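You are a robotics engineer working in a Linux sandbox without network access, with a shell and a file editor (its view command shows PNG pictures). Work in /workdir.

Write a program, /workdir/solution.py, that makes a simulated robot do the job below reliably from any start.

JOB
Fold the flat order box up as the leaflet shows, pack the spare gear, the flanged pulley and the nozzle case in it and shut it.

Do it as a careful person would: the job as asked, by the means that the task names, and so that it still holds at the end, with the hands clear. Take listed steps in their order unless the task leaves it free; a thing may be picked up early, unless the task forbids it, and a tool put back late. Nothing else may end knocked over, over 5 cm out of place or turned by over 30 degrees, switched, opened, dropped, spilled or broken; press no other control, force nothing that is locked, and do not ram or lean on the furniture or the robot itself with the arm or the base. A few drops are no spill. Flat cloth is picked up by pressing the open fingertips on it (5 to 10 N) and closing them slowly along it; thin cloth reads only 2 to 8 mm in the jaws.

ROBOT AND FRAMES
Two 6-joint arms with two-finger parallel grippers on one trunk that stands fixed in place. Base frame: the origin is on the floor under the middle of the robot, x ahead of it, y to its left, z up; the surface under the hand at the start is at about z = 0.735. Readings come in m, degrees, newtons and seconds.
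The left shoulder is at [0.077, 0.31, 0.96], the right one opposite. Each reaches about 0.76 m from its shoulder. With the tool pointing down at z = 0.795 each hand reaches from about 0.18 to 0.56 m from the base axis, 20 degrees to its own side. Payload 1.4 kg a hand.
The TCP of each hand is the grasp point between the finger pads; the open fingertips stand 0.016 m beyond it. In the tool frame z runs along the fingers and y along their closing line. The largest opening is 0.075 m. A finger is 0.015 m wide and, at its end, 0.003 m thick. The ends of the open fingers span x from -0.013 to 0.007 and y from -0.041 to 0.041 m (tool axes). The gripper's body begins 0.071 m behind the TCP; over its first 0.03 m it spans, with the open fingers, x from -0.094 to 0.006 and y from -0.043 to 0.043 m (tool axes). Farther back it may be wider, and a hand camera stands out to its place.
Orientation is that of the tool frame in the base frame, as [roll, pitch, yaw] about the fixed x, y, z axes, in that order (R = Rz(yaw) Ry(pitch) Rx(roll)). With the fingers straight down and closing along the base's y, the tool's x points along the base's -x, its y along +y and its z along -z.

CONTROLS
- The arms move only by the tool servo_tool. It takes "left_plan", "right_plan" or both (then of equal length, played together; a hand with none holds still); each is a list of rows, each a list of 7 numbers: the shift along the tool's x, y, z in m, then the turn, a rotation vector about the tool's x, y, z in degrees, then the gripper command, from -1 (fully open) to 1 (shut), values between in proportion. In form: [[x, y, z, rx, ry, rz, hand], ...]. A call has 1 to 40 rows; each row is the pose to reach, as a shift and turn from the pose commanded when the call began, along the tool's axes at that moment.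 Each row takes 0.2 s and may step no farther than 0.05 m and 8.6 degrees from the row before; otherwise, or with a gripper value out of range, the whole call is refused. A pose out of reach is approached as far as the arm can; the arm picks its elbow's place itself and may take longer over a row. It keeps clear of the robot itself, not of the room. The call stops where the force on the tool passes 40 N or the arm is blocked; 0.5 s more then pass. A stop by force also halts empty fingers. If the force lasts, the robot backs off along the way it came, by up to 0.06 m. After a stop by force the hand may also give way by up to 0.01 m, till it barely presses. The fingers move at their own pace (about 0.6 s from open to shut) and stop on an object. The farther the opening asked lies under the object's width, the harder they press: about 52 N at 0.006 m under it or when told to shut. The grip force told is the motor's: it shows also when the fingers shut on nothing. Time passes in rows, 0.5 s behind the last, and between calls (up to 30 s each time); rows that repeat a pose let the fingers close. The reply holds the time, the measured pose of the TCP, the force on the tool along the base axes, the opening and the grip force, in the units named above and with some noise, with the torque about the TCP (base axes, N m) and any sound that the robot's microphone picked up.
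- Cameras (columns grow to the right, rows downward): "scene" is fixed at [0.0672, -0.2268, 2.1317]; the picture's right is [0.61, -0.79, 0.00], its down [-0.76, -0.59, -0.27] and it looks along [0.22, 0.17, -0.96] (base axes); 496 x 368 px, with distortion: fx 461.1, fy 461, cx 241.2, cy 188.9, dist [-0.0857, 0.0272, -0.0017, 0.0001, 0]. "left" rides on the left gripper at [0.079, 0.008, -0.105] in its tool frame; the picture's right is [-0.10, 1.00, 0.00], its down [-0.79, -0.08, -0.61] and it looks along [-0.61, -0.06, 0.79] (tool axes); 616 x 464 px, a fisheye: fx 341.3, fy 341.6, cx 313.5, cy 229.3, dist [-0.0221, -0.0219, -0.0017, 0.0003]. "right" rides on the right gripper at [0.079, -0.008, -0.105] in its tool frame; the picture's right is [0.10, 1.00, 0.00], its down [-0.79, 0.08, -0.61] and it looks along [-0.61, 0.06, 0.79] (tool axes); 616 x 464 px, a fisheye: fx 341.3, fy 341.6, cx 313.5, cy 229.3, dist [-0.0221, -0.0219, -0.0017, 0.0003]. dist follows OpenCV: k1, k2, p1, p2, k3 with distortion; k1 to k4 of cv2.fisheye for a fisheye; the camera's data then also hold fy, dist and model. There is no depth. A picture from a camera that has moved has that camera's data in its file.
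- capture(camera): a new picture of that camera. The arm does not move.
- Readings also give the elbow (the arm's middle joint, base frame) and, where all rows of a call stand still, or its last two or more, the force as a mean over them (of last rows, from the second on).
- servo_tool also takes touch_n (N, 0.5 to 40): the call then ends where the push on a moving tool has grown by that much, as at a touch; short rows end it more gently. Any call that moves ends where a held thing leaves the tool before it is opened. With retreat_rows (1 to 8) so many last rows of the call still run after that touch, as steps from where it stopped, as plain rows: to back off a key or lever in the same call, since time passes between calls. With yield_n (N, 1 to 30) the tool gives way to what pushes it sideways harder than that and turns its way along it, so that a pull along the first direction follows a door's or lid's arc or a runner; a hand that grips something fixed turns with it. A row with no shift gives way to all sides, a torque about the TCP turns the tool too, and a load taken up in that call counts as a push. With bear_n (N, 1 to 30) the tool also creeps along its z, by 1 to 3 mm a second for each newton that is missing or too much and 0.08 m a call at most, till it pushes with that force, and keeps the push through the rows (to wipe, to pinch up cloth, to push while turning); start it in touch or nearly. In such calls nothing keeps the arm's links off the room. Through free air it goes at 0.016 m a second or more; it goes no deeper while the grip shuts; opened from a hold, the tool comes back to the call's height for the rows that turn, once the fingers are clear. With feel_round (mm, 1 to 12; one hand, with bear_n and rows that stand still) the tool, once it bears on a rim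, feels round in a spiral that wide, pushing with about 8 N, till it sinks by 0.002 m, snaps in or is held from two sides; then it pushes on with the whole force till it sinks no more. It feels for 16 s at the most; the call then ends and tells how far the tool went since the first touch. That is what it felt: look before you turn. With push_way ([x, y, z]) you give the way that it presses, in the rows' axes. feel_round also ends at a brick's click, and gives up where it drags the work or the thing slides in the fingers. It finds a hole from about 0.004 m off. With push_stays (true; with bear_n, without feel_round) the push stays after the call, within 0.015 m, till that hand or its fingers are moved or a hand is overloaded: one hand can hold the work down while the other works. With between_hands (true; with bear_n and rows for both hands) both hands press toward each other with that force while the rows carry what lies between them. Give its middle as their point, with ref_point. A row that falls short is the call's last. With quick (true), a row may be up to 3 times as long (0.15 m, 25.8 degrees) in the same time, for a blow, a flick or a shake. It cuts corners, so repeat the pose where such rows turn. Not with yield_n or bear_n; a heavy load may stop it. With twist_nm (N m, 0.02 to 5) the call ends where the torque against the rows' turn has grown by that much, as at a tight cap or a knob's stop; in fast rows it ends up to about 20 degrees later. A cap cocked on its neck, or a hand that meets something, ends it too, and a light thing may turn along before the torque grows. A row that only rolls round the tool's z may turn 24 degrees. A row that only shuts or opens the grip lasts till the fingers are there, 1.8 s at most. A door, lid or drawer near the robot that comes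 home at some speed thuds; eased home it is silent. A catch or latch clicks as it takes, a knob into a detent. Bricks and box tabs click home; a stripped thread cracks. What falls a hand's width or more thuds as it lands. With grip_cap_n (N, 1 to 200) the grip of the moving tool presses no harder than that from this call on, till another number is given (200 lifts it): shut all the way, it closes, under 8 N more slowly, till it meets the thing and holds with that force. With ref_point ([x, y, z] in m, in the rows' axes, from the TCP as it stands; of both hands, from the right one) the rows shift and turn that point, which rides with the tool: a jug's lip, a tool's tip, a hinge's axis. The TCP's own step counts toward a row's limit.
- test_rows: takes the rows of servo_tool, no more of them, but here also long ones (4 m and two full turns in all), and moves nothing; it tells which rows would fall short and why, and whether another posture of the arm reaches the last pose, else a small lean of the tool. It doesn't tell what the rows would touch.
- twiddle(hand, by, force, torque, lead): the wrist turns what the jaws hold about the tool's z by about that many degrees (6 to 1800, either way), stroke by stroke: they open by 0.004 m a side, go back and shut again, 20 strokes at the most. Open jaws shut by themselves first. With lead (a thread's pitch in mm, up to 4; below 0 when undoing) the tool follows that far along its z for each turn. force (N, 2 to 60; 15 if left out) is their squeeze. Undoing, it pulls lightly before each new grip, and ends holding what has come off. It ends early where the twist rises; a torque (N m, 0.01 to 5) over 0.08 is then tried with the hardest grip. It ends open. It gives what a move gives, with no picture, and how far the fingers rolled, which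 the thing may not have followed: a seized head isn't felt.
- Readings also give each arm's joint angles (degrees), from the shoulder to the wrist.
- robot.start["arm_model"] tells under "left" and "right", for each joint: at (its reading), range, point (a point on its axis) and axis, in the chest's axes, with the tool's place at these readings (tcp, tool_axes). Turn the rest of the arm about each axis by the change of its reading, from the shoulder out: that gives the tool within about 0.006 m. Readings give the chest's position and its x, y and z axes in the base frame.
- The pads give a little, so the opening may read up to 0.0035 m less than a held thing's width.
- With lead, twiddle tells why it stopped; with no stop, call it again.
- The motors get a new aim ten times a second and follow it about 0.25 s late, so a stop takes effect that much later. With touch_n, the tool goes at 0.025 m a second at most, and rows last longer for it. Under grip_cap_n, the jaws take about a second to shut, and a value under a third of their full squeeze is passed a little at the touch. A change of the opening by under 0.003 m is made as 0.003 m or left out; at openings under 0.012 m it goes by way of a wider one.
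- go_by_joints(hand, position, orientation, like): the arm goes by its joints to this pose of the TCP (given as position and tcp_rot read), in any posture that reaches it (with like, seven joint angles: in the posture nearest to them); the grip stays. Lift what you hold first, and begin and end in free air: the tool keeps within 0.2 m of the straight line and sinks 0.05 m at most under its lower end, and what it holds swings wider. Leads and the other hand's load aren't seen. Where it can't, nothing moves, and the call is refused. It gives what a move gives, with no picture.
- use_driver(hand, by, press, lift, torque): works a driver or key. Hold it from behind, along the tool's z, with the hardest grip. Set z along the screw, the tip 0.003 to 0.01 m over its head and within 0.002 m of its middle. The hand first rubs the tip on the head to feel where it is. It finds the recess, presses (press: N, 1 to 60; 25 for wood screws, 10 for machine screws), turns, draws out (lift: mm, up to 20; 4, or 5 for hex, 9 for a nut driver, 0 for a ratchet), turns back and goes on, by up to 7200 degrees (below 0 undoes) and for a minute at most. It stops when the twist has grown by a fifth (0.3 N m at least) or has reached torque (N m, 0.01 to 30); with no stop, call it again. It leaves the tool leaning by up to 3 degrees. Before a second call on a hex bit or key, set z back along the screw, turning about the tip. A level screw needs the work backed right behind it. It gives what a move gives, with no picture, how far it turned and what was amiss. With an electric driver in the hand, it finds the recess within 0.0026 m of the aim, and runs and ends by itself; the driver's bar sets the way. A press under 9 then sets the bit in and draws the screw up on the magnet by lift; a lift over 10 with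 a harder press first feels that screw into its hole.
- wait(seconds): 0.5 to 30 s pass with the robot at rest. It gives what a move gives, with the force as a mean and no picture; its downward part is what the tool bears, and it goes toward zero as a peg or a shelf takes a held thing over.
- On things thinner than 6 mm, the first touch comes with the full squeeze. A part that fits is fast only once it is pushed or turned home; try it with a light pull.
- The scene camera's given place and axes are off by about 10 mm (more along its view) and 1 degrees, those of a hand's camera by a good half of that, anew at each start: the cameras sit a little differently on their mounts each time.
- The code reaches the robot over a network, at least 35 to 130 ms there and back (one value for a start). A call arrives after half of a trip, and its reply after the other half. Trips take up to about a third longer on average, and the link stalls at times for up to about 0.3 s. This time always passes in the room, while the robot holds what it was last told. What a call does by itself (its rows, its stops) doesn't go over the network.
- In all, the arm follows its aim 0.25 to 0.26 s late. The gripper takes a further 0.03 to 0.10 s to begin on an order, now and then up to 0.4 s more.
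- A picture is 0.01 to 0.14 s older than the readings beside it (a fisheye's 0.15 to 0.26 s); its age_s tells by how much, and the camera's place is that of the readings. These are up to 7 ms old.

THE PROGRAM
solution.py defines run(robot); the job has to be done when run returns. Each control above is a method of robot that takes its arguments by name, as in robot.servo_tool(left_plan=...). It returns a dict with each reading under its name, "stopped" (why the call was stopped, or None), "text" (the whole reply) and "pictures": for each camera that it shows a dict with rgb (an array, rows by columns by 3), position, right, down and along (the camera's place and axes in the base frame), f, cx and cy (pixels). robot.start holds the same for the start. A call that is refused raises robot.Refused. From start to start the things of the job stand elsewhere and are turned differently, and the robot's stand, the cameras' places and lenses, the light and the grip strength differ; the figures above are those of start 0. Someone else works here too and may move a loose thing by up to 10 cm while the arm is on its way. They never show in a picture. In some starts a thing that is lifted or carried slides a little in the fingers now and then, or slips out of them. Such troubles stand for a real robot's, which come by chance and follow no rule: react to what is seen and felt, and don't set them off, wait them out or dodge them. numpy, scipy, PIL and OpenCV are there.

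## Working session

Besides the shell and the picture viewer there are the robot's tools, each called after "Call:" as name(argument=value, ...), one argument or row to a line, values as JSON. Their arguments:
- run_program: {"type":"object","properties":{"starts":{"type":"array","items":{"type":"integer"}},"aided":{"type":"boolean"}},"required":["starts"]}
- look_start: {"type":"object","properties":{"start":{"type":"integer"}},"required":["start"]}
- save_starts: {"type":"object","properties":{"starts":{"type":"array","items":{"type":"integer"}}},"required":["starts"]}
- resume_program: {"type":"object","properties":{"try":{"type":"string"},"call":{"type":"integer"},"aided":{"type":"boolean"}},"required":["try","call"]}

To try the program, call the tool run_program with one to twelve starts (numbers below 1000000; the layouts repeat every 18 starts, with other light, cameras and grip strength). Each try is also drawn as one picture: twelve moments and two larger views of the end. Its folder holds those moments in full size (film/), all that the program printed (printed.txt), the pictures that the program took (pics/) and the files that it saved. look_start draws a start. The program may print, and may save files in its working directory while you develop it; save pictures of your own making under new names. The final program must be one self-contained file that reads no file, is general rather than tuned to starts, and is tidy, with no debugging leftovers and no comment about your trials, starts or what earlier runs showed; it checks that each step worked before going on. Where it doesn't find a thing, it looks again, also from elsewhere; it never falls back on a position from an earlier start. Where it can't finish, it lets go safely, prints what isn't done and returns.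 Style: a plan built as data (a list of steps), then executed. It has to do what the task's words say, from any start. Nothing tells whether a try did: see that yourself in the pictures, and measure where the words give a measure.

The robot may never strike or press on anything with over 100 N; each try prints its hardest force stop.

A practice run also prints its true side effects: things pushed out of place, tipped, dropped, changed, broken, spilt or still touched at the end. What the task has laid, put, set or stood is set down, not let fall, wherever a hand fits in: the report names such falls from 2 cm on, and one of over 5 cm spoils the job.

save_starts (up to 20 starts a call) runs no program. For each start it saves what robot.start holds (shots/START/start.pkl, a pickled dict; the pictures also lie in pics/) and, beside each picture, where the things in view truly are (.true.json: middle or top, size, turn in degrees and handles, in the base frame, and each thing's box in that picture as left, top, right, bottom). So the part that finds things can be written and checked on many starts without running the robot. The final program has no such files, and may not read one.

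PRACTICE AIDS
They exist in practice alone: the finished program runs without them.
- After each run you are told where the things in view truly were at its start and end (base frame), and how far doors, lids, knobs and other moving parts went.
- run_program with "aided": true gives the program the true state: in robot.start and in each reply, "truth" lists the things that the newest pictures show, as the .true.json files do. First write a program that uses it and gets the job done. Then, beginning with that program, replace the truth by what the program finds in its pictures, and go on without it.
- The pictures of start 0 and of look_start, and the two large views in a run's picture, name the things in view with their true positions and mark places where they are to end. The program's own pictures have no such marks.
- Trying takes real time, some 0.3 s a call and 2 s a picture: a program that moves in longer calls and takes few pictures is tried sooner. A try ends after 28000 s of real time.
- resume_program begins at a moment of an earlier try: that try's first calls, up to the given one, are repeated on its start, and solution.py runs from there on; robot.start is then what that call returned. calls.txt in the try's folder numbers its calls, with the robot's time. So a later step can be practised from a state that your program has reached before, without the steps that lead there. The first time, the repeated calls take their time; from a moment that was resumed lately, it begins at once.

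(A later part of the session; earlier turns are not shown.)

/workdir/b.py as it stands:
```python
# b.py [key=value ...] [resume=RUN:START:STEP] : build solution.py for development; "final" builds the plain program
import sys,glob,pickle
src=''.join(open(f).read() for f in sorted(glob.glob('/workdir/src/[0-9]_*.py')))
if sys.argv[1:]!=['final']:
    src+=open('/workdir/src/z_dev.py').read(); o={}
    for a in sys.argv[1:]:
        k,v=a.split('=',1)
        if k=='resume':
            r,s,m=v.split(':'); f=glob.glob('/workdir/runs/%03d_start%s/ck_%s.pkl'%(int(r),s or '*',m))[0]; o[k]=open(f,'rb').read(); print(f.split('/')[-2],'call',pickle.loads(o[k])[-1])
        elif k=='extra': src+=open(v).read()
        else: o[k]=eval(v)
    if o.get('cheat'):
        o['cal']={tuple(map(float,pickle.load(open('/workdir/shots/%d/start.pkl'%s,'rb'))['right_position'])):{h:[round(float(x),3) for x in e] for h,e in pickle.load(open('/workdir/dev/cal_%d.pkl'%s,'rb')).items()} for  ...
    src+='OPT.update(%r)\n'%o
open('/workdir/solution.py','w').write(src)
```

View /workdir/m0.png

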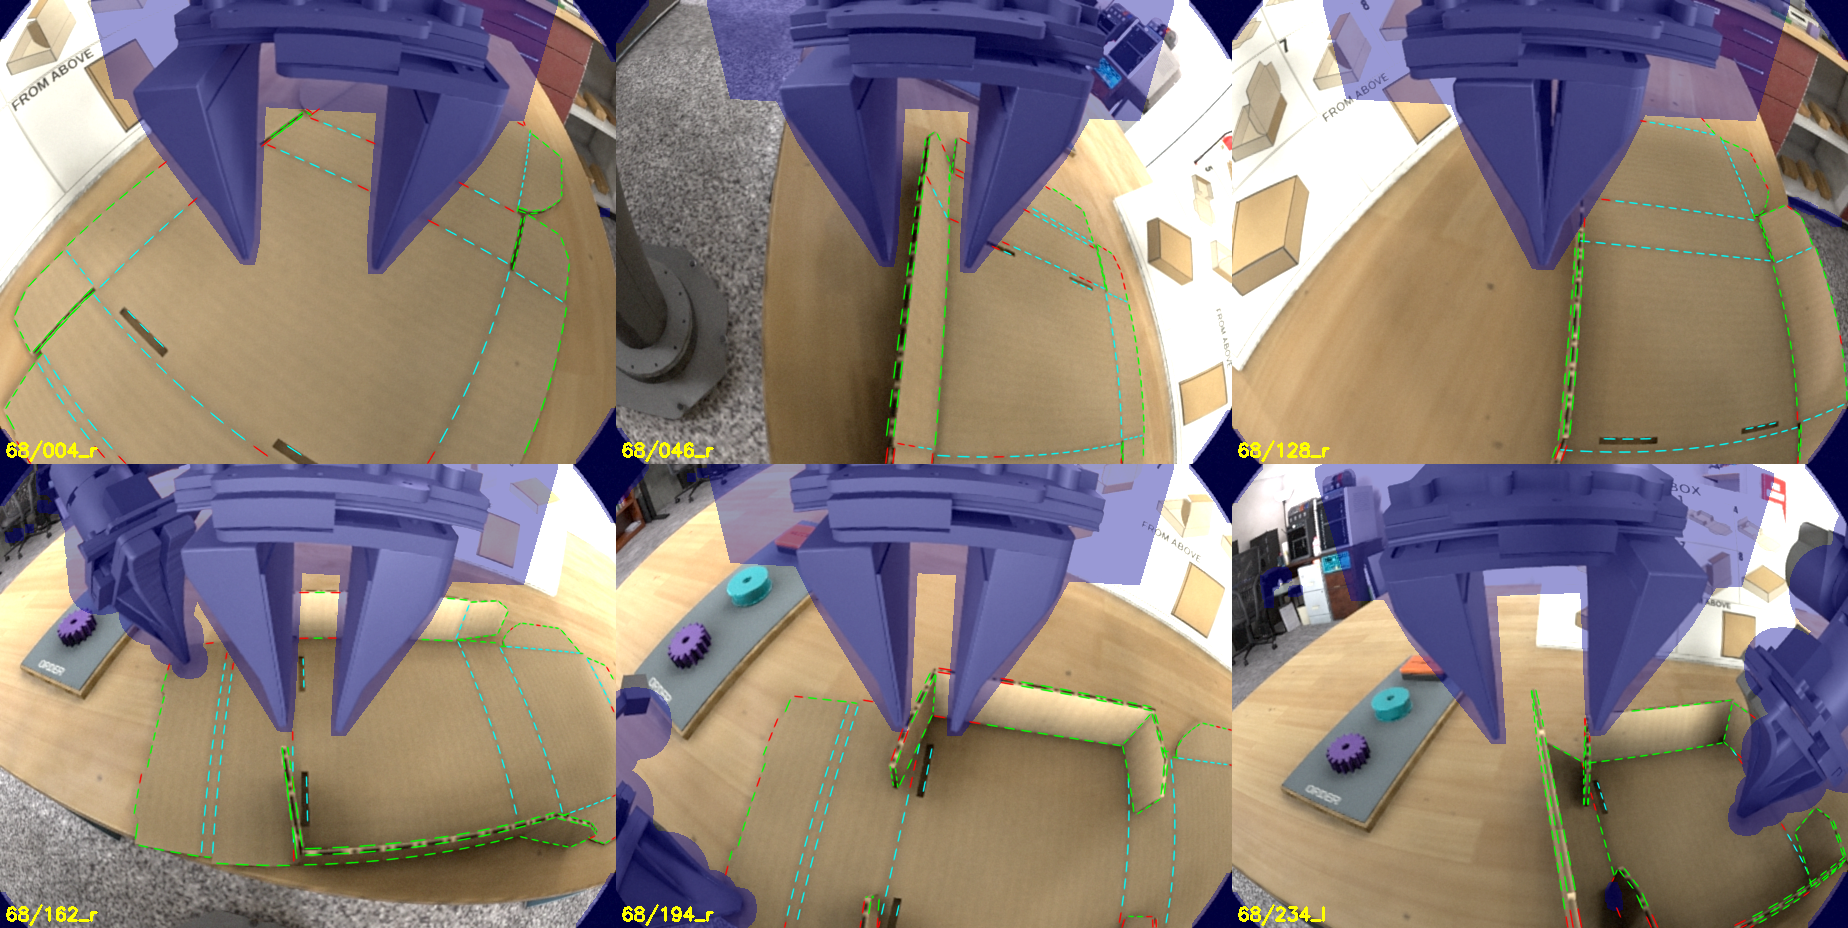

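```bash
cd /workdir; wc -l src/*.py b.py dry.py dev/*.py; cat src/1_geom.py
```

```text
   367 src/1_geom.py
   220 src/2_move.py
   278 src/3_see.py
   559 src/4_steps.py
   198 src/5_plan.py
   101 src/z_dev.py
    15 b.py
    48 dry.py
   320 dev/a_geom.py
    16 dev/an1.py
    31 dev/avg.py
   191 dev/b_ctrl.py
    75 dev/c_dev.py
    37 dev/cal3.py
     1 dev/cal_3.py
    22 dev/cam.py
    14 dev/crop.py
    33 dev/dry.py
   358 dev/e_ops.py
     4 dev/env.py
    82 dev/fit0.py
    15 dev/fr.py
    47 dev/kfit.py
    33 dev/kin.py
    73 dev/lib0.py
     7 dev/load.py
    16 dev/mont.py
    18 dev/p1.py
    23 dev/p10.py
    36 dev/p2.py
    32 dev/p3.py
    22 dev/p4.py
    22 dev/p5.py
    23 dev/p6.py
    25 dev/p7.py
    17 dev/p8.py
     4 dev/p9.py
    18 dev/plot.py
    11 dev/s1.py
    22 dev/tips.py
    96 dev/tools.py
    40 dev/trk.py
  3570 total
"""Fold up a flat mailer box, pack three parts in it and shut it.

The hand cameras keep a model of the box (its place and the angle of every crease) and of the arms' errors up to
date. PLAN lists the steps, each with the place where the box has to lie and the check that tells it is done.
"""
import re
from dataclasses import dataclass, replace
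from itertools import product

import cv2
import numpy as np
from scipy.ndimage import gaussian_filter1d, maximum_filter1d, minimum_filter1d
from scipy.spatial import ConvexHull
from scipy.spatial.transform import Rotation

TABLE = 0.735
HANDS = ('left', 'right')
X, Y, Z = np.eye(3)
MM = 1e-3


# ---------------------------------------------------------------- geometry

def unit(v):
    return v / np.linalg.norm(v, axis=-1, keepdims=True)


def turn(axis, degrees):
    """Rotation matrix about a unit axis."""
    x, y, z = axis
    k = np.array([[0, -z, y], [z, 0, -x], [-y, x, 0]])
    a = np.radians(degrees)
    return np.eye(3) + np.sin(a) * k + (1 - np.cos(a)) * k @ k


def from_vector(w):
    size = np.linalg.norm(w)
    return turn(w / size, size) if size > 1e-12 else np.eye(3)


def to_vector(rot):
    w = np.array([rot[2, 1] - rot[1, 2], rot[0, 2] - rot[2, 0], rot[1, 0] - rot[0, 1]]) / 2
    sine, cosine = np.linalg.norm(w), (np.trace(rot) - 1) / 2
    if cosine < -0.99:
        return Rotation.from_matrix(rot).as_rotvec(degrees=True)
    return w * np.degrees(np.arctan2(sine, cosine)) / max(sine, 1e-12)


def heading(v):
    return np.degrees(np.arctan2(v[1], v[0]))


def wrap(degrees):
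    return (degrees + 180) % 360 - 180


def polar(degrees):
    return np.array([np.cos(np.radians(degrees)), np.sin(np.radians(degrees))])


def frame(closing, pointing):
    """Tool axes from the fingers' closing line and the way they point."""
    return np.array([np.cross(closing, pointing), closing, pointing]).T


def attitude(bearing, tilt=0, roll=0):
    """Tool axes: fingers down, then rolled, then tilted so that they point toward the bearing."""
    return turn(Z, bearing) @ turn(Y, -tilt) @ np.diag([-1.0, 1, -1]) @ turn(Z, roll)


# ---------------------------------------------------------------- the arms

JOINTS = [0, 1, 3, 4, 5, 6]
TIP = np.array([0, 0, 0.016])
WRIST, WRIST_LINK = np.array([-0.044, 0, -0.182]), 0.074
BULK = np.array([[79, 0, -125, 26], [-44, 0, -182, 36], [-84, 35, -100, 12], [-84, -35, -100, 12],
                 [0, 35, -100, 12], [0, -35, -100, 12]]) * MM
HAND = np.array([(x, y, -100, 24) for x in (-74, -42, -10) for y in (-26, 0, 26)]
                + [(-44, 0, z, 36) for z in (-110, -146, -182)] + [(78, 0, -128, 26), (40, 0, -130, 20)]
                + [(-1, 0, -5, 12), (-8, 0, -25, 19), (-12, 0, -55, 28), (-36, 0, -62, 28)]) * MM
TRUNK_FRONT, TRUNK_TOP = 0.17, 0.9
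OPEN = 0.075
STIFFNESS = np.radians([80, 80, 80, 10, 10, 10])
FRICTION = np.array([0.15, 0.55, 0.3, 0.33, 0.3, 0.25])

# What the readings leave out, per arm: mean and spread of each group of errors.
ERRORS = {
    'zero': ([0] * 6, [0.8, 1, 1.2, 2.5, 2.5, 2.5]),
    'play': ([0] * 6, [0.08, 0.1, 0.12, 0.25, 0.25, 0.3]),
    'sag': ([0, 0.1, 0.04, 0.4, 0.3, 0], [1e-4, 0.04, 0.08, 0.4, 0.6, 1e-4]),
    'base shift': ([0] * 3, [7, 5, 3]),
    'base turn': ([0.2, -1, 0], [0.4, 0.6, 0.3]),
    'lens shift': ([0] * 3, [4, 4, 4]),
    'lens turn': ([0] * 3, [0.6, 0.6, 0.6]),
}
ERROR_MEAN, ERROR_SPREAD = (np.concatenate(part) for part in zip(*ERRORS.values()))
ZERO, PLAY, SAG, BASE_SHIFT, BASE_TURN, LENS_SHIFT, LENS_TURN = (
    slice(end - len(mean), end) for (mean, _), end in
    zip(ERRORS.values(), np.cumsum([len(mean) for mean, _ in ERRORS.values()])))


def read_pose(reply, hand):
    rot = Rotation.from_euler('xyz', reply[hand + '_tcp_rot'], degrees=True).as_matrix()
    return np.array(reply[hand + '_position']), rot


def lens_pose(picture):
    axes = np.array([picture['right'], picture['down'], picture['along']]).T
    return np.array(picture['position']), Rotation.from_matrix(axes).as_matrix()


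class Arm:
    """Kinematics of one arm, as read and as corrected by the estimated errors."""

    def __init__(self, start, hand):
        model = start['arm_model'][hand]
        origin, axes = np.array(start['chest position']), np.array(start['chest axes']).T
        self.home = np.array(model['at'])[JOINTS]
        self.low, self.high = np.array(model['range'])[JOINTS].T
        self.points = np.array(model['point'])[JOINTS] @ axes.T + origin
        self.axes = unit(np.array(model['axis'])[JOINTS] @ axes.T)
        self.tcp = axes @ model['tcp'] + origin
        self.rot = Rotation.from_matrix(axes @ np.array(model['tool_axes']).T).as_matrix()
        place, rot = lens_pose(start['pictures'][hand])
        self.mount = self.rot.T @ (place - self.tcp), self.rot.T @ rot
        self.errors = ERROR_MEAN.copy()
        self.offsets = np.r_[(self.home - self.plane_angles(self.tcp + self.rot @ TIP, self.rot, np.zeros(6)))[:5], 0]

    def chain(self, q):
        """TCP, tool axes, and a point on each joint's axis with its direction."""
        rot, shift, points, axes = np.eye(3), np.zeros(3), [], []
        for point, axis, angle in zip(self.points, self.axes, q - self.home):
            points.append(rot @ point + shift)
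            axes.append(rot @ axis)
            rot = rot @ turn(axis, angle)
            shift = points[-1] - rot @ point
        return rot @ self.tcp + shift, rot @ self.rot, np.array(points), np.array(axes)

    def torque(self, q, force=None):
        """Torque on the joints from the arm's weight, or from a force and a moment at the fingertips."""
        tcp, rot, points, axes = self.chain(q)
        if force is not None:
            return np.hstack([np.cross(axes, tcp + rot @ TIP - points), axes]) @ force
        centres = np.array([points[0], points[1:3].mean(0), points[2:4].mean(0), points[4], points[5],
                            tcp + rot @ [-0.035, 0, -0.1]])
        weights = -9.81 * np.array([0, 1.47, 0.98, 0.47, 0.4, 0.6])
        levers = np.array([weights[j:] @ (centres[j:] - points[j]) for j in range(6)])
        return (axes * np.cross(levers, Z)).sum(1)

    def load(self, q, force):
        """Torque on the joints from the arm's weight while the fingertips exert a force."""
        return self.torque(q) - self.torque(q, force)

    def true_pose(self, q, errors=None, load=None):
        """Where the point between the fingertips really is, and the tool's axes."""
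        e = self.errors if errors is None else errors
        load = self.torque(q) if load is None else load
        tcp, rot = self.chain(q + e[ZERO] + e[PLAY] + e[SAG] * load)[:2]
        lean, foot = from_vector(e[BASE_TURN]), self.points[0]
        return lean @ (tcp + rot @ TIP - foot) + foot + e[BASE_SHIFT] * MM, lean @ rot

    def true_mount(self, errors=None):
        """The camera's place and axes in the tool frame, from the point between the fingertips."""
        e = self.errors if errors is None else errors
        return self.mount[0] - TIP + e[LENS_SHIFT] * MM, self.mount[1] @ from_vector(e[LENS_TURN])

    def solve(self, place, rot, q):
        """Joint angles for a TCP pose as read, and how far they miss it."""
        for _ in range(40):
            tcp, now, points, axes = self.chain(q)
            miss = np.r_[place - tcp, 0.2 * np.radians(to_vector(rot @ now.T))]
            if np.linalg.norm(miss) < 1e-5:
                break
            jac = np.hstack([np.cross(axes, tcp - points), 0.2 * axes])
            step = np.degrees(np.linalg.solve(jac @ jac.T + 1e-5 * np.eye(6), jac @ miss))
            q = np.clip(q + step * min(1, 20 / np.abs(step).max()), self.low - 8, self.high + 8)
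        return q, np.linalg.norm(miss)

    def posture(self, tip, rot):
        """Joint angles, in closed form and with the elbow up, for a fingertip pose; None if it is out of reach."""
        return self.plane_angles(tip, rot, self.offsets)

    def plane_angles(self, tip, rot, offsets):
        foot, shoulder, elbow, wrist = self.points[:4]
        centre = tip + rot @ WRIST
        bearing = heading(centre - foot)
        ahead, aside, up = turn(Z, -bearing) @ rot[:, 2]
        pitch = np.arctan2(ahead, -up)
        out = np.hypot(*(centre - foot)[:2]) - np.hypot(*(shoulder - foot)[:2]) - WRIST_LINK * np.sin(pitch)
        high = centre[2] - shoulder[2] + WRIST_LINK * np.cos(pitch)
        upper, fore, span = np.linalg.norm(elbow - shoulder), np.linalg.norm(wrist - elbow), np.hypot(out, high)
        if not 0.08 < span < upper + fore - 0.003:
            return None
        rise = np.arctan2(high, out) + np.arccos((upper ** 2 + span ** 2 - fore ** 2) / (2 * upper * span))
        bend = np.arccos((span ** 2 - upper ** 2 - fore ** 2) / (2 * upper * fore))
        side = np.sign(self.axes[0, 2])
        q = np.r_[side * bearing, np.degrees([-rise, bend, rise - bend - pitch, -side * np.arcsin(aside)]), 0] + offsets
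        rest = self.chain(q)[1].T @ rot
        q[5] += heading(rest[:, 0]) * np.sign(self.axes[5] @ self.rot[:, 2])
        return q

    def ease(self, tip, rot, others=None):
        """What a pose leaves to the nearest joint limit in degrees, or to the trunk, the table or other balls in mm."""
        q = self.posture(tip, rot)
        if q is None:
            return -99
        centres = np.vstack([tip + BULK[:, :3] @ rot.T, self.chain(q)[2][3]])
        ahead, _, above = centres.T - np.r_[BULK[:, 3], 0.04]
        room = min(np.maximum(ahead - TRUNK_FRONT, above - TRUNK_TOP).min(), 3 * (above.min() - TABLE) + 0.015)
        if others is not None:
            own = self.hull(q)[:, None]
            room = min(room, (np.linalg.norm((own - others)[..., :3], axis=2) - (own + others)[..., 3]).min() - 0.012)
        return min((q - self.low).min(), (self.high - q).min(), q[2] - 25, room / MM)

    def hull(self, q):
        """Balls (centre, radius) that cover the arm and its hand."""
        tcp, rot, points, _ = self.chain(q)
        tip = tcp + rot @ TIP
        line = [points[1], points[2], points[3], tip + rot @ WRIST]
        balls = [np.r_[a + (b - a) * part, 0.04] for a, b in zip(line, line[1:]) for part in np.arange(6) / 6]
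        balls.append(np.r_[line[3] + 1.4 * (points[4] - line[3]), 0.036])
        return np.vstack([balls, np.c_[tip + HAND[:, :3] @ rot.T, HAND[:, 3]]])

    def true_hull(self, q):
        return self.hull(q + self.errors[ZERO]) + np.r_[self.errors[BASE_SHIFT] * MM, 0]

    def solve_true(self, tip, rot, q, force=np.zeros(6)):
        """Joint readings at which the fingertips really have this pose, and how far they miss it."""
        e = self.errors
        lean, foot = from_vector(e[BASE_TURN]), self.points[0]
        rot = lean.T @ rot
        place = lean.T @ (tip - foot - e[BASE_SHIFT] * MM) + foot - rot @ TIP
        real, miss = self.solve(place, rot, q + e[ZERO])
        return real - e[ZERO] - e[PLAY] - e[SAG] * self.load(real, force), miss


# ---------------------------------------------------------------- the box

CARD = 3.0


def mirrored(half):
    return half + [(-x, y) for x, y in reversed(half)]


def box_panels():
    """name: (parent, a point on the crease, the way the flat panel extends from it, outline), in mm.

    The box's frame lies under the middle of its floor, x toward its right side and y toward its lid.
    """
    panels = {
        'floor': (None, (0, 0), (0, 1), mirrored([(91.5, -76.5), (91.5, 76.5)])),
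        'front': ('floor', (0, -76.5), (0, -1), mirrored([(93, -124.5), (93, -76.5)])),
        'top': ('front', (0, -124.5), (0, -1), mirrored([(89.5, -131.5), (89.5, -124.5)])),
        'inner': ('top', (0, -131.5), (0, -1), mirrored([(33, -177.7), (34, -181.5), (68, -181.5), (69, -177.7),
                                                         (86.5, -177.7), (89.5, -131.5)])),
        'back': ('floor', (0, 76.5), (0, 1), mirrored([(91.4, 76.5), (91.4, 124.5)])),
        'lid': ('back', (0, 124.5), (0, 1), mirrored([(87, 124.5), (87, 266.3)])),
        'flap': ('lid', (0, 266.3), (0, 1), mirrored([(81, 266.3), (70, 305.5)])),
    }
    for side, s in (('right', 1), ('left', -1)):
        for name, (parent, (px, py), (dx, dy), outline) in {
            'side': ('floor', (91.5, 0), (1, 0), [(91.5, -73), (139.4, -73), (139.4, 73.4), (91.5, 73.4)]),
            'front ear': (side + ' side', (117, -73), (0, -1),
                          [(95.3, -132.4), (128, -132.4), (138.2, -113), (138.2, -73), (95.3, -73)]),
            'back ear': (side + ' side', (116, 73.4), (0, 1),
                         [(94.1, 73.4), (137.3, 73.4), (137.3, 110), (126.5, 129.5), (94.1, 129.5)]),
            'wing': ('lid', (87, 195), (1, 0), [(87, 132), (97, 135), (107, 144), (117, 159), (125.6, 175),
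                                                (125.6, 244), (87, 258.5)]),
        }.items():
            panels[side + ' ' + name] = (parent, (s * px, py), (s * dx, dy), [(s * x, y) for x, y in outline][::s])
    return panels


PANELS = box_panels()
CREASES = list(PANELS)[1:]


class Box:
    """The box's place on the table and the angles of its creases."""

    def __init__(self, state):
        self.state = np.array(state, float)
        self.origin = np.array([state[0] * MM, state[1] * MM, TABLE])
        self.yaw = state[2]
        self.rot = turn(Z, self.yaw)
        self.angle = dict(zip(CREASES, state[3:]))
        self.frames = {'floor': (self.rot, self.origin)}
        for name in CREASES:
            parent, (px, py), (dx, dy), _ = PANELS[name]
            rot, shift = self.frames[parent]
            pivot = np.array([px, py, CARD / 2]) * MM
            folded = rot @ turn((dy, -dx, 0), self.angle[name])
            self.frames[name] = folded, shift + (rot - folded) @ pivot

    def at(self, points, panel='floor'):
        """Base-frame place of points given in mm on the flat blank, riding with a panel."""
        rot, shift = self.frames[panel]
        return np.asarray(points) * MM @ rot.T + shift

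    def way(self, direction, panel='floor'):
        return self.frames[panel][0] @ direction

    def local(self, points, panel='floor'):
        rot, shift = self.frames[panel]
        return (points - shift) @ rot / MM

    def bent(self, angles):
        return Box(np.r_[self.state[:3], [angles.get(name, self.angle[name]) for name in CREASES]])

    def offset(self, place):
        """The way from here to a place (x and y in mm, and a yaw if it matters), as a shift and a turn."""
        return np.r_[np.subtract(place[:2], self.state[:2]), wrap(place[2] - self.yaw) if len(place) > 2 else 0]

    def toward(self, place, part=1):
        return Box(np.r_[self.state[:3] + part * self.offset(place), self.state[3:]])

    def hinge(self, panel, along=0):
        """A point on a panel's crease, the way the panel would extend if flat, its parent's normal, the axis."""
        parent, (px, py), (dx, dy), _ = PANELS[panel]
        axis = np.array([dy, -dx, 0])
        return (self.at([px, py, CARD / 2] + along * axis, parent),
                *(self.way(direction, parent) for direction in ([dx, dy, 0], Z, axis)))

    def twists(self):
        """How points shift and turn with each value of the state."""
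        lines = [(self.origin, Z)] + [self.hinge(name)[::3] for name in CREASES]
        points, axes = (np.array(part) for part in zip(*lines))
        return np.r_[np.eye(6)[:2] * MM, np.radians(np.c_[np.cross(points, axes), axes])]

    def corners(self):
        return np.vstack([self.at(np.c_[outline, np.zeros(len(outline))], name)
                          for name, (*_, outline) in PANELS.items()])

    def top(self):
        return self.corners()[:, 2].max()


# ---------------------------------------------------------------- cameras

def project(picture, points):
    """Pixels of points given in the camera's own axes."""
    k = picture['dist']
    if picture['model'] == 'fisheye':
        radius = np.hypot(points[..., 0], points[..., 1]) + 1e-12
        angle = np.minimum(np.arctan2(radius, points[..., 2]), 1.4)
        a2 = angle * angle
        scale = angle * (1 + a2 * (k[0] + a2 * (k[1] + a2 * (k[2] + a2 * k[3])))) / radius
        x, y = points[..., 0] * scale, points[..., 1] * scale
    else:
        a, b = points[..., 0] / points[..., 2], points[..., 1] / points[..., 2]
        r2 = a * a + b * b
        gain = 1 + r2 * (k[0] + r2 * (k[1] + r2 * k[4]))
        x = a * gain + 2 * k[2] * a * b + k[3] * (r2 + 2 * a * a)
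        y = b * gain + k[2] * (r2 + 2 * b * b) + 2 * k[3] * a * b
    return np.stack([picture['f'] * x + picture['cx'], picture['fy'] * y + picture['cy']], -1)


def sight_lines(picture, pixels):
    """Directions, in a hand camera's own axes, of its pixels."""
    k = picture['dist']
    x, y = (pixels[..., 0] - picture['cx']) / picture['f'], (pixels[..., 1] - picture['cy']) / picture['fy']
    angle = bent = np.hypot(x, y) + 1e-12
    for _ in range(8):
        a2 = angle * angle
        angle = bent / (1 + a2 * (k[0] + a2 * (k[1] + a2 * (k[2] + a2 * k[3]))))
    return np.stack([x / bent * np.sin(angle), y / bent * np.sin(angle), np.cos(angle)], -1)
```

```bash
cd /workdir; cat src/2_move.py
```

```text
# ---------------------------------------------------------------- moving

MOST_LEAD = 0.105, 15.5


class Trouble(Exception):
    """A step could not be done."""


@dataclass
class Way:
    """A pose to pass through. What is left out stays as it was.

    tip is the point between the fingertips, force what they are to exert, pace the longest step of a row.
    """
    tip: object = None
    rot: object = None
    width: float = None
    force: object = None
    moment: object = (0, 0, 0)
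    pace: float = 0.02
    spin: float = 6.0
    rows: int = 1

    def but(self, **changes):
        return replace(self, **changes)

    def back(self, distance):
        return self.but(tip=self.tip - self.rot[:, 2] * distance)

    def up(self, height):
        return self.but(tip=self.tip + Z * height)


class Hand:
    """One arm with its aim, the command that brings it there, and its last readings."""

    def __init__(self, start, name):
        self.name, self.arm = name, Arm(start, name)
        self.q = self.arm.home
        self.sense(start)
        self.width = OPEN
        self.rest(start)

    def sense(self, reply):
        self.q = self.arm.solve(*read_pose(reply, self.name), np.array(reply[self.name + '_joint angles'])[JOINTS])[0]
        self.gap = reply[self.name + '_gripper_width']

    def rest(self, reply):
        """Take the measured pose as the commanded one."""
        self.command, self.sent = read_pose(reply, self.name), self.q
        self.aim, self.drift, self.trim, self.force = self.q, np.zeros(6), np.zeros(6), np.zeros(6)
        self.tip, self.rot = self.arm.true_pose(self.q)

    def learn(self, errors):
        """Take over a better estimate of the arm's errors; the joints' aim stays."""
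        self.arm.errors = errors
        self.tip, self.rot = self.arm.true_pose(self.aim, load=self.arm.load(self.aim, self.force))

    def pose(self):
        return self.arm.true_pose(self.q, load=self.arm.load(self.q, self.force))

    def way(self):
        return Way(self.tip, self.rot)

    def push(self):
        """The force that the fingertips exert, as the joints' lag tells it."""
        jac = np.array([self.arm.torque(self.q, axis) for axis in np.eye(6)[:3]]).T
        weight = 1 / (FRICTION * STIFFNESS)
        extra = (self.sent - self.q) * STIFFNESS - self.arm.torque(self.q, self.force)
        return self.force[:3] + np.linalg.lstsq(jac * weight[:, None], extra * weight, rcond=None)[0]

    def lead(self, q, force):
        """How far the command has to lie beyond the hand for it to exert a force, in m and in degrees."""
        here, ahead = self.arm.chain(q), self.arm.chain(q + self.arm.torque(q, force) / STIFFNESS)
        return np.linalg.norm([ahead[0] - here[0], to_vector(ahead[1] @ here[1].T)], axis=1)

    def trace(self, ways):
        """Rows of (joint aim, opening, force) along straight lines through the ways."""
        rows, q = [], self.aim
        for way in ways:
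            start = self.tip, self.rot, self.width, self.force
            given = way.tip, way.rot, way.width, None if way.force is None else np.r_[way.force, way.moment]
            tip, rot, width, force = (old if new is None else np.array(new, float) for old, new in zip(start, given))
            spin = to_vector(rot @ start[1].T)
            count = int(np.ceil(max(way.rows, np.linalg.norm(tip - start[0]) / way.pace,
                                    np.linalg.norm(spin) / way.spin, np.linalg.norm(force - start[3]) / 3)))
            for part in np.arange(1, count + 1) / count:
                point, effort = start[0] + (tip - start[0]) * part, start[3] + (force - start[3]) * part
                effort = effort / max(1, *self.lead(q, effort) / MOST_LEAD)
                q, miss = self.arm.solve_true(point, from_vector(spin * part) @ start[1], q, effort)
                if miss > 0.002 or np.any(q < self.arm.low) or np.any(q > self.arm.high):
                    raise Trouble('the %s hand cannot reach %s' % (self.name, point.round(3).tolist()))
                rows.append((q, start[2] + (width - start[2]) * part, effort))
            self.tip, self.rot, self.width, self.force = tip, rot, width, force
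        return rows

    def sweep(self, tip, rot, width):
        """Rows that take the joints evenly to a pose, for long ways through free air."""
        goal = self.arm.posture(tip, rot)
        if goal is None:
            raise Trouble('the %s hand cannot reach %s' % (self.name, tip.round(3).tolist()))
        goal = np.clip(self.arm.solve_true(tip, rot, goal)[0], self.arm.low, self.arm.high)
        count = int(np.ceil(max(1, np.abs((goal - self.aim) / [4, 4, 6, 7, 7, 7]).max())))
        rows = [(self.aim + (goal - self.aim) * part, width, np.zeros(6)) for part in np.arange(1, count + 1) / count]
        self.tip, self.rot, self.width, self.force = tip, rot, width, np.zeros(6)
        return rows

    def above(self, way, height):
        """The pose raised to a height, or as far toward it as the arm reaches."""
        rise = max(0, height - way.tip[2])
        while rise > 0.01 and self.arm.ease(way.tip + Z * rise, way.rot) < 4:
            rise -= 0.01
        return way.up(rise)

    def route(self, way, height):
        """Rows that rise to a height, cross over and come down to a pose."""
        rows = self.trace([self.above(self.way(), height).but(force=[0, 0, 0], pace=0.03)])
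        start, self.aim = self.aim, rows[-1][0]
        try:
            rows += self.sweep(self.above(way, height).tip, way.rot, self.width if way.width is None else way.width)
            self.aim = rows[-1][0]
            return rows + self.trace([Way(way.tip)])
        finally:
            self.aim = start

    def commands(self, rows):
        """Joint commands for rows, leading the aim by what friction and the wanted force take."""
        out = []
        for q, width, force in rows:
            step = q - self.aim
            self.drift = np.clip(self.drift + step / 0.15, -1, 1)
            self.trim = self.trim * np.exp(-np.abs(step).max() / 15)
            self.aim = q
            out.append((q + self.drift * FRICTION + self.trim + self.arm.torque(q, force) / STIFFNESS, width))
        return out

    def correct(self):
        """Lead the joints that have come to rest beside their aim a little farther."""
        miss = self.aim - self.q
        way = np.where(np.abs(miss) > [0.08, 0.1, 0.1, 0.15, 0.15, 0.3], np.sign(miss), 0)
        onward = way * self.drift > 0
        self.trim = self.trim + np.where(onward, 0.8, 0.2) * miss * np.abs(way)
        self.drift = np.where(onward | (way == 0), self.drift, 0.5 * way)


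class Rig:
    """Both arms."""

    def __init__(self, robot):
        self.robot = robot
        self.hands = {name: Hand(robot.start, name) for name in HANDS}
        self.left, self.right = self.hands['left'], self.hands['right']
        self.reply, self.slipped, self.clicks = robot.start, False, 0

    def take(self, reply):
        self.reply = reply
        self.clicks += reply['text'].count('click')
        for hand in self.hands.values():
            hand.sense(reply)

    def send(self, plans, **options):
        """Play joint commands, {hand: [(joints, opening)]}, in as few calls as the limits allow."""
        length = max(map(len, plans.values()))
        plans = {hand: [(hand.sent, plan[0][1])] + plan + plan[-1:] * (length - len(plan))
                 for hand, plan in plans.items()}
        rows = {hand: [] for hand in plans}
        for k in range(length):
            parts = 1
            for hand, plan in plans.items():
                a, b = hand.arm.chain(plan[k][0]), hand.arm.chain(plan[k + 1][0])
                parts = max(parts, np.linalg.norm(a[0] - b[0]) / 0.045, np.linalg.norm(to_vector(a[1].T @ b[1])) / 8)
            parts = int(np.ceil(parts))
            for hand, plan in plans.items():
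                rows[hand] += [(plan[k][0] + (plan[k + 1][0] - plan[k][0]) * part / parts, plan[k + 1][1])
                               for part in range(1, parts + 1)]
        for first in range(0, max(map(len, rows.values())), 40):
            call = {}
            for hand in rows:
                place, axes = hand.command
                call[hand.name + '_plan'] = plan = []
                for hand.sent, width in rows[hand][first:first + 40]:
                    hand.command = tcp, rot = hand.arm.chain(hand.sent)[:2]
                    grip = np.clip(1 - 2 * width / OPEN, -1, 1)
                    plan.append(np.r_[axes.T @ (tcp - place), to_vector(axes.T @ rot), grip].tolist())
            self.take(self.robot.servo_tool(**call, **options))
            why = self.reply['stopped']
            if why and 'left the tool' in why:
                self.slipped = True
                done = first + int(re.search(r'row (\d+)', why).group(1)) - 1
                left_over = {hand: rows[hand][done:] if hand in rows else [(hand.sent, hand.width)]
                             for hand in self.hands.values()}
                for hand in left_over:
                    hand.command, hand.sent = read_pose(self.reply, hand.name), hand.q
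                return self.send(left_over, **options)
            if why or 'short' in self.reply['text']:
                for hand in self.hands.values() if why else rows:
                    hand.rest(self.reply)
                raise Trouble('a move was stopped: %s' % (why or 'it fell short'))

    def move(self, hand, *ways, settle=0, **options):
        self.send({hand: hand.commands(hand.trace(ways))}, **options)
        self.settle(hand, settle)

    def travel(self, hand, way, height, settle=0):
        self.send({hand: hand.commands(hand.route(way, height))})
        self.settle(hand, settle)

    def both(self, left, right, **options):
        self.send({hand: hand.commands(hand.trace(ways)) for hand, ways in ((self.left, left), (self.right, right))},
                  **options)

    def settle(self, hand, times, within=0.001):
        for _ in range(times):
            if np.linalg.norm(hand.pose()[0] - hand.tip) < within:
                break
            hand.correct()
            self.send({hand: hand.commands([(hand.aim, hand.width, hand.force)])})
```

```bash
cd /workdir; cat src/3_see.py
```

```text
# ---------------------------------------------------------------- what is known

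ARM = {'left': slice(0, len(ERROR_MEAN)), 'right': slice(len(ERROR_MEAN), 2 * len(ERROR_MEAN))}
BOX = slice(2 * len(ERROR_MEAN), 2 * len(ERROR_MEAN) + 3 + len(CREASES))
PLACE = BOX.start + np.arange(3)
ANGLE = {name: BOX.start + 3 + index for index, name in enumerate(CREASES)}


class Belief:
    """The errors of both arms and the state of the box, with their covariance."""

    def __init__(self):
        self.mean = np.r_[ERROR_MEAN, ERROR_MEAN, np.zeros(3 + len(CREASES))]
        self.cov = np.diag(np.r_[ERROR_SPREAD, ERROR_SPREAD, np.full(3 + len(CREASES), 0.2)] ** 2)

    def reset(self, index, mean, spread):
        """Forget what is known of some values."""
        index = np.arange(len(self.mean))[index]
        self.cov[index], self.cov[:, index] = 0, 0
        self.mean[index], self.cov[index, index] = mean, np.square(spread)

    def loosen(self, index, spread):
        self.cov[index, index] += np.square(spread)

    def spread(self, index):
        return np.sqrt(np.diag(self.cov)[index])

    def root(self):
        values, vectors = np.linalg.eigh(self.cov)
        return vectors * np.sqrt(np.maximum(values, 1e-12))

    def fused(self, at, slopes, misses):
        """The belief after measurements of unit noise, given by their slopes and misses at a state."""
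        root, after = self.root(), Belief()
        scaled = slopes @ root
        inner = np.linalg.inv(np.eye(len(root)) + scaled.T @ scaled)
        after.mean = self.mean + root @ inner @ scaled.T @ (misses + slopes @ (at - self.mean))
        after.cov = root @ inner @ root.T
        return after


# ---------------------------------------------------------------- the box's edges

CUT, CREASE, SLOT = range(3)
SLOTS = [((34, -68), (68, -68)), ((-68, -68), (-34, -68))]


def box_edges():
    """Short pieces of the card's lines: their kind, panel, middle and half length, on the flat blank."""
    def pieces(a, b):
        count = round(np.hypot(*np.subtract(b, a)) / 12)
        half = np.r_[np.subtract(b, a), 0] / max(1, 2 * count)
        return [(np.r_[a, CARD / 2] + half * (2 * k + 1), half) for k in range(count)]

    def on_crease(point, name):
        _, origin, way, outline = PANELS[name]
        ends = [corner @ np.flip(way) for corner in np.array(outline) if abs((corner - origin) @ way) < 0.2]
        return abs((point[:2] - origin) @ way) < 0.2 and min(ends) < point[:2] @ np.flip(way) < max(ends)

    rows = [(SLOT, 0, *piece) for slot in SLOTS for piece in pieces(*slot)]
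    for index, (name, (parent, _, _, outline)) in enumerate(PANELS.items()):
        for a, b in zip(outline, outline[1:] + outline[:1]):
            for middle, half in pieces(a, b):
                if not any(PANELS[child][0] == name and on_crease(middle, child) for child in CREASES):
                    rows.append((CREASE if parent and on_crease(middle, name) else CUT, index, middle, half))
    return [np.array(column) for column in zip(*rows)]


def lineage(name):
    return [name] + lineage(PANELS[name][0]) if name else []


EDGE_KIND, EDGE_PANEL, EDGE_MIDDLE, EDGE_HALF = box_edges()
PARENT = np.array([list(PANELS).index(parent or name) for name, (parent, *_) in PANELS.items()])
RIDES = np.array([[crease in lineage(name) for crease in CREASES] for name in PANELS])
SLABS = [np.unique(ConvexHull([(*corner, z) for corner in outline for z in (0, CARD)]).equations.round(6), axis=0)
         for *_, outline in PANELS.values()]


def hidden(box, eye, points):
    """Which points lie behind a panel."""
    behind = np.zeros(len(points), bool)
    for name, planes in zip(PANELS, SLABS):
        near, far = (box.local(p, name) @ planes[:, :3].T + planes[:, 3] + 0.4 for p in (eye, points))
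        cross = near / (near - far + 1e-9)
        enter = np.where(near > 0, np.where(far > 0, 2, cross), 0).max(1)
        behind |= enter < np.where((near <= 0) & (far > 0), cross, 1).min(1)
    return behind


def visible_edges(box, eye):
    """The pieces of line that show from a point: middle, half length, panel, and whether each is a dark streak."""
    rots, shifts = (np.array(part) for part in zip(*(box.frames[name] for name in PANELS)))
    middle = np.einsum('nij,nj->ni', rots[EDGE_PANEL], EDGE_MIDDLE) * MM + shifts[EDGE_PANEL]
    half = np.einsum('nij,nj->ni', rots[EDGE_PANEL], EDGE_HALF) * MM
    own = rots[EDGE_PANEL, :, 2]
    normal = unit(own + (EDGE_KIND == CREASE)[:, None] * rots[PARENT[EDGE_PANEL], :, 2] + 1e-9)
    cosine = np.maximum(0.5, (normal * own).sum(1, keepdims=True))
    streak = (EDGE_KIND != CUT) & (cosine[:, 0] > 0.98)
    upper, lower = middle + normal / cosine * CARD / 2 * MM, middle - normal * CARD / 2 * MM
    above, below = ~hidden(box, eye, upper), ~hidden(box, eye, lower) & ~streak
    sight = eye - middle
    apart = np.abs((unit(np.cross(half, sight)) * (upper - lower)).sum(1)) / np.linalg.norm(sight, axis=1)
    merged = above & below & (apart < 0.007)
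    upper[merged] = middle[merged]
    index = np.r_[np.flatnonzero(above), np.flatnonzero(below & ~merged)]
    return np.r_[upper[above], lower[below & ~merged]], half[index], EDGE_PANEL[index], streak[index], index


# ---------------------------------------------------------------- a hand camera's picture

FINGER = np.array([(x, y, -back) for back, *span, thick in ((0, -7, 5, 2.5), (28, -28, 7, 7), (63, -54, 9, 20),
                                                            (79, -60, 10, 23)) for x in span for y in (0, thick)]) * MM
PALM = np.array(list(product((-94, 10), np.linspace(-52, 52, 5), (-80, -115)))) * MM
REACH = 48


class View:
    """A hand camera's picture, and how the box would show in it for a given state."""

    def __init__(self, picture, hand, other):
        self.picture, self.arm, self.errors = picture, hand.arm, ARM[hand.name]
        place, rot = lens_pose(picture)
        rot = rot @ self.arm.mount[1].T
        self.q = self.arm.solve(place - rot @ self.arm.mount[0], rot, hand.q)[0]
        self.load = self.arm.load(self.q, hand.force)
        self.twists = self.lens_twists(self.arm.errors)
        self.free = self.free_pixels(hand.gap, other.arm.true_hull(other.q))
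        levels = np.log(picture['rgb'].astype(np.float32) + 4)
        tint = levels[..., 0] - levels[..., 2]
        smooth = cv2.GaussianBlur(tint, (0, 0), 1.5)
        usual = np.median(np.r_[smooth[self.free & (smooth > 0.25)], 0.6])
        brown = (smooth > 0.45 * usual) & (smooth < 1.7 * usual)
        self.layers = np.dstack([levels.mean(2), 0.7 * tint, self.free, brown]).astype(np.float32)

    def lens(self, errors):
        tip, rot = self.arm.true_pose(self.q, errors, self.load)
        place, axes = self.arm.true_mount(errors)
        return tip + rot @ place, rot @ axes

    def lens_twists(self, errors):
        """How the world seems to shift and turn with each of the arm's errors."""
        eye, axes = self.lens(errors)
        moved = [self.lens(errors + 0.01 * step) for step in np.eye(len(errors))]
        spins = np.radians([to_vector(rot @ axes.T) for _, rot in moved])
        return -100 * np.c_[[place - eye for place, _ in moved] - np.cross(spins, eye), spins]

    def pixels(self, state, points):
        eye, axes = self.lens(state[self.errors])
        return project(self.picture, (points - eye) @ axes)

    def free_pixels(self, gap, balls):
        """Where neither the lens's rim nor the robot itself is in the way."""
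        taken = np.uint8(cv2.blur(self.picture['rgb'].max(2), (5, 5)) < 7)
        place, axes = self.arm.true_mount()
        for part in PALM, FINGER + Y * gap / 2, (FINGER + Y * gap / 2) * [1, -1, 1]:
            cv2.fillConvexPoly(taken, cv2.convexHull(np.int32(project(self.picture, (part - place) @ axes))), 1)
        eye, axes = self.lens(self.arm.errors)
        for centre, radius in zip((balls[:, :3] - eye) @ axes, balls[:, 3]):
            distance = np.linalg.norm(centre)
            if centre[2] > 0.3 * distance:
                size = self.picture['f'] * np.arcsin(min(1, radius / distance))
                cv2.circle(taken, np.int32(project(self.picture, centre)).tolist(), int(size), 1, -1)
        return cv2.dilate(taken, np.ones((9, 9))) == 0

    def sample(self, pixels):
        flat = pixels.reshape(len(pixels), -1, 2).astype(np.float32)
        return cv2.remap(self.layers, flat, None, cv2.INTER_LINEAR).reshape(*pixels.shape[:-1], -1)

    def edges(self, state):
        """The box's lines in the picture: their slopes with the state, their noise, and the marks found near them."""
        box, (eye, axes) = Box(state[BOX]), self.lens(state[self.errors])
        found = visible_edges(box, eye)
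        shown = self.sample(project(self.picture, (found[0] - eye) @ axes)[:, None])[:, 0, 2] > 0.9
        points, halves, panels, streaks, self.index = (part[shown] for part in found)
        if len(points) == 0:
            return None
        centre = project(self.picture, (points - eye) @ axes)
        slope = np.stack([project(self.picture, (points + 1e-5 * axis - eye) @ axes) - centre for axis in np.eye(3)], 2)
        along = np.einsum('nij,nj->ni', slope, halves) * 1e5
        length = np.linalg.norm(along, axis=1, keepdims=True) + 1e-9
        across = along[:, ::-1] * [1, -1] / length
        pull = np.einsum('ni,nij->nj', across, slope) * 1e5
        wrench = np.c_[pull, np.cross(points, pull)]
        slopes = np.zeros((len(points), len(state)))
        slopes[:, self.errors] = wrench @ self.twists.T
        slopes[:, BOX] = wrench @ box.twists().T * np.c_[np.ones((len(points), 3)), RIDES[panels]]
        scale = np.linalg.norm(pull, axis=1) * MM
        marks, gains = self.marks(centre, along * np.clip(length, 4, 14) / length, across, streaks, scale)
        self.debug = centre, along, across, streaks, panels, points
        keep = length[:, 0] > 1.5
        self.keep = keep
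        return slopes[keep], np.hypot(0.8, 0.5 * scale)[keep], marks[keep], gains[keep], panels[keep]

    def marks(self, centre, along, across, streaks, scale):
        """Steps or dark streaks beside each piece of line: how far off they lie, and the odds that each is the line."""
        offsets = np.arange(-REACH, REACH + 1)
        strips = self.sample(centre[:, None, None] + offsets[:, None, None] * across[:, None, None]
                             + np.linspace(-1, 1, 11)[:, None] * along[:, None, None])
        light, tint, free, brown = np.moveaxis(strips.mean(2), 2, 0)
        steps = np.hypot(*(gaussian_filter1d(layer, 1, order=1) - gaussian_filter1d(layer, 4, order=1)
                           for layer in (light, tint))) * 3.3
        dips = np.array([gaussian_filter1d(light, width, order=2) * 3 * width ** 2 for width in (1.2, 2, 3.3)])
        dips = dips[np.digitize(scale, (1.2, 2.2)), np.arange(len(light))]
        signal = np.where(streaks[:, None], dips, steps)
        fit = (minimum_filter1d(free, 5) > 0.95) & (maximum_filter1d(brown, 7) > 0.7)
        peaks = np.where(fit & (signal >= maximum_filter1d(signal, 3)), signal, 0)[:, 1:-1].clip(0)
        rows, best = np.arange(len(signal))[:, None], np.argsort(-peaks, axis=1)[:, :8]
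        before, at, after = (signal[rows, best + shift] for shift in range(3))
        marks = offsets[best + 1] + 0.5 * (before - after) / np.minimum(before - 2 * at + after, -1e-9)
        height = peaks[rows, best]
        rivals = np.minimum(1, peaks[:, None] / (height[..., None] + 1e-9)) ** 3
        self.height = height
        return marks, np.log(2 * REACH / (1 + rivals.sum(2)) * height ** 3 / (height ** 3 + 0.04 ** 3) + 1e-9)


MISS = np.log(0.3)


def associate(slopes, noise, marks, gains, start, beam=60):
    """The most likely change of a state of unit covariance, each line taking one of its marks or none."""
    means, covs, scores = start[None], np.eye(len(start))[None], np.zeros(1)
    spread = np.linalg.norm(slopes, axis=1)
    probes = slopes[:: 1 + len(slopes) // 12].T
    for line in np.argsort(np.log(spread + 3) - gains.max(1)):
        lever = covs @ slopes[line]
        variance = lever @ slopes[line] + noise[line] ** 2
        misses = np.c_[marks[line] - (means @ slopes[line])[:, None], np.zeros(len(means))]
        odds = np.r_[gains[line], 0] - 0.5 * misses ** 2 / variance[:, None] - 0.5 * np.log(6.3 * variance)[:, None]
        odds[:, -1] = MISS
        odds += scores[:, None]
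        old, mark = np.divmod(np.argsort(-odds, axis=None)[:3 * beam], odds.shape[1])
        means = means[old] + lever[old] * (misses[old, mark] / variance[old])[:, None]
        distinct = np.sort(np.unique(np.round(means @ probes / 3) @ np.sqrt(np.arange(2, 2 + probes.shape[1]) + 0.1),
                                     return_index=True)[1])[:beam]
        old, mark, means = old[distinct], mark[distinct], means[distinct]
        shrink = lever[old] * np.sqrt((mark < marks.shape[1]) / variance[old])[:, None]
        covs, scores = covs[old] - shrink[:, :, None] * shrink[:, None], odds[old, mark]
    return means[0]


@dataclass
class Fit:
    belief: Belief
    score: float = 0
    share: float = 0
    lines: int = 0


def fit_box(view, belief, state):
    """Lay the box's lines on the picture, beginning at a state."""
    root, fit = belief.root(), Fit(belief)
    for slack in 2, 1, 0, 0:
        found = view.edges(state)
        if found is None or len(found[0]) < 5:
            return Fit(belief)
        slopes, noise, marks, gains, panels = found
        change = np.zeros(len(state))
        if slack:
            _, sizes, axes = np.linalg.svd(slopes @ root, full_matrices=False)
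            basis = root @ axes[sizes > min(1, 0.5 * sizes[0])].T
            centre = np.linalg.lstsq(slopes @ basis, slopes @ (belief.mean - state), rcond=None)[0]
            change = basis @ associate(slopes @ basis, np.hypot(noise, slack), marks, gains, centre)
        for extra in slack, slack / 2, 0:
            width = np.hypot(noise, extra)[:, None]
            odds = np.exp(gains - 0.5 * ((marks - (slopes @ change)[:, None]) / width) ** 2) / (2.5 * width)
            total = odds.sum(1) + np.exp(MISS)
            weight = np.sqrt(odds.sum(1) / total / 3) / width[:, 0]
            target = (odds * marks).sum(1) / (odds.sum(1) + 1e-12)
            after = belief.fused(state, slopes * weight[:, None], target * weight)
            change = after.mean - state
        state = after.mean
        cost = 0.5 * np.sum(np.linalg.solve(root, state - belief.mean) ** 2)
        fit = Fit(after, np.log(total).sum() / 3 - cost, np.mean(total > 1), len(total))
        fit.total, fit.panels, fit.target = total, panels, target
    return fit
```

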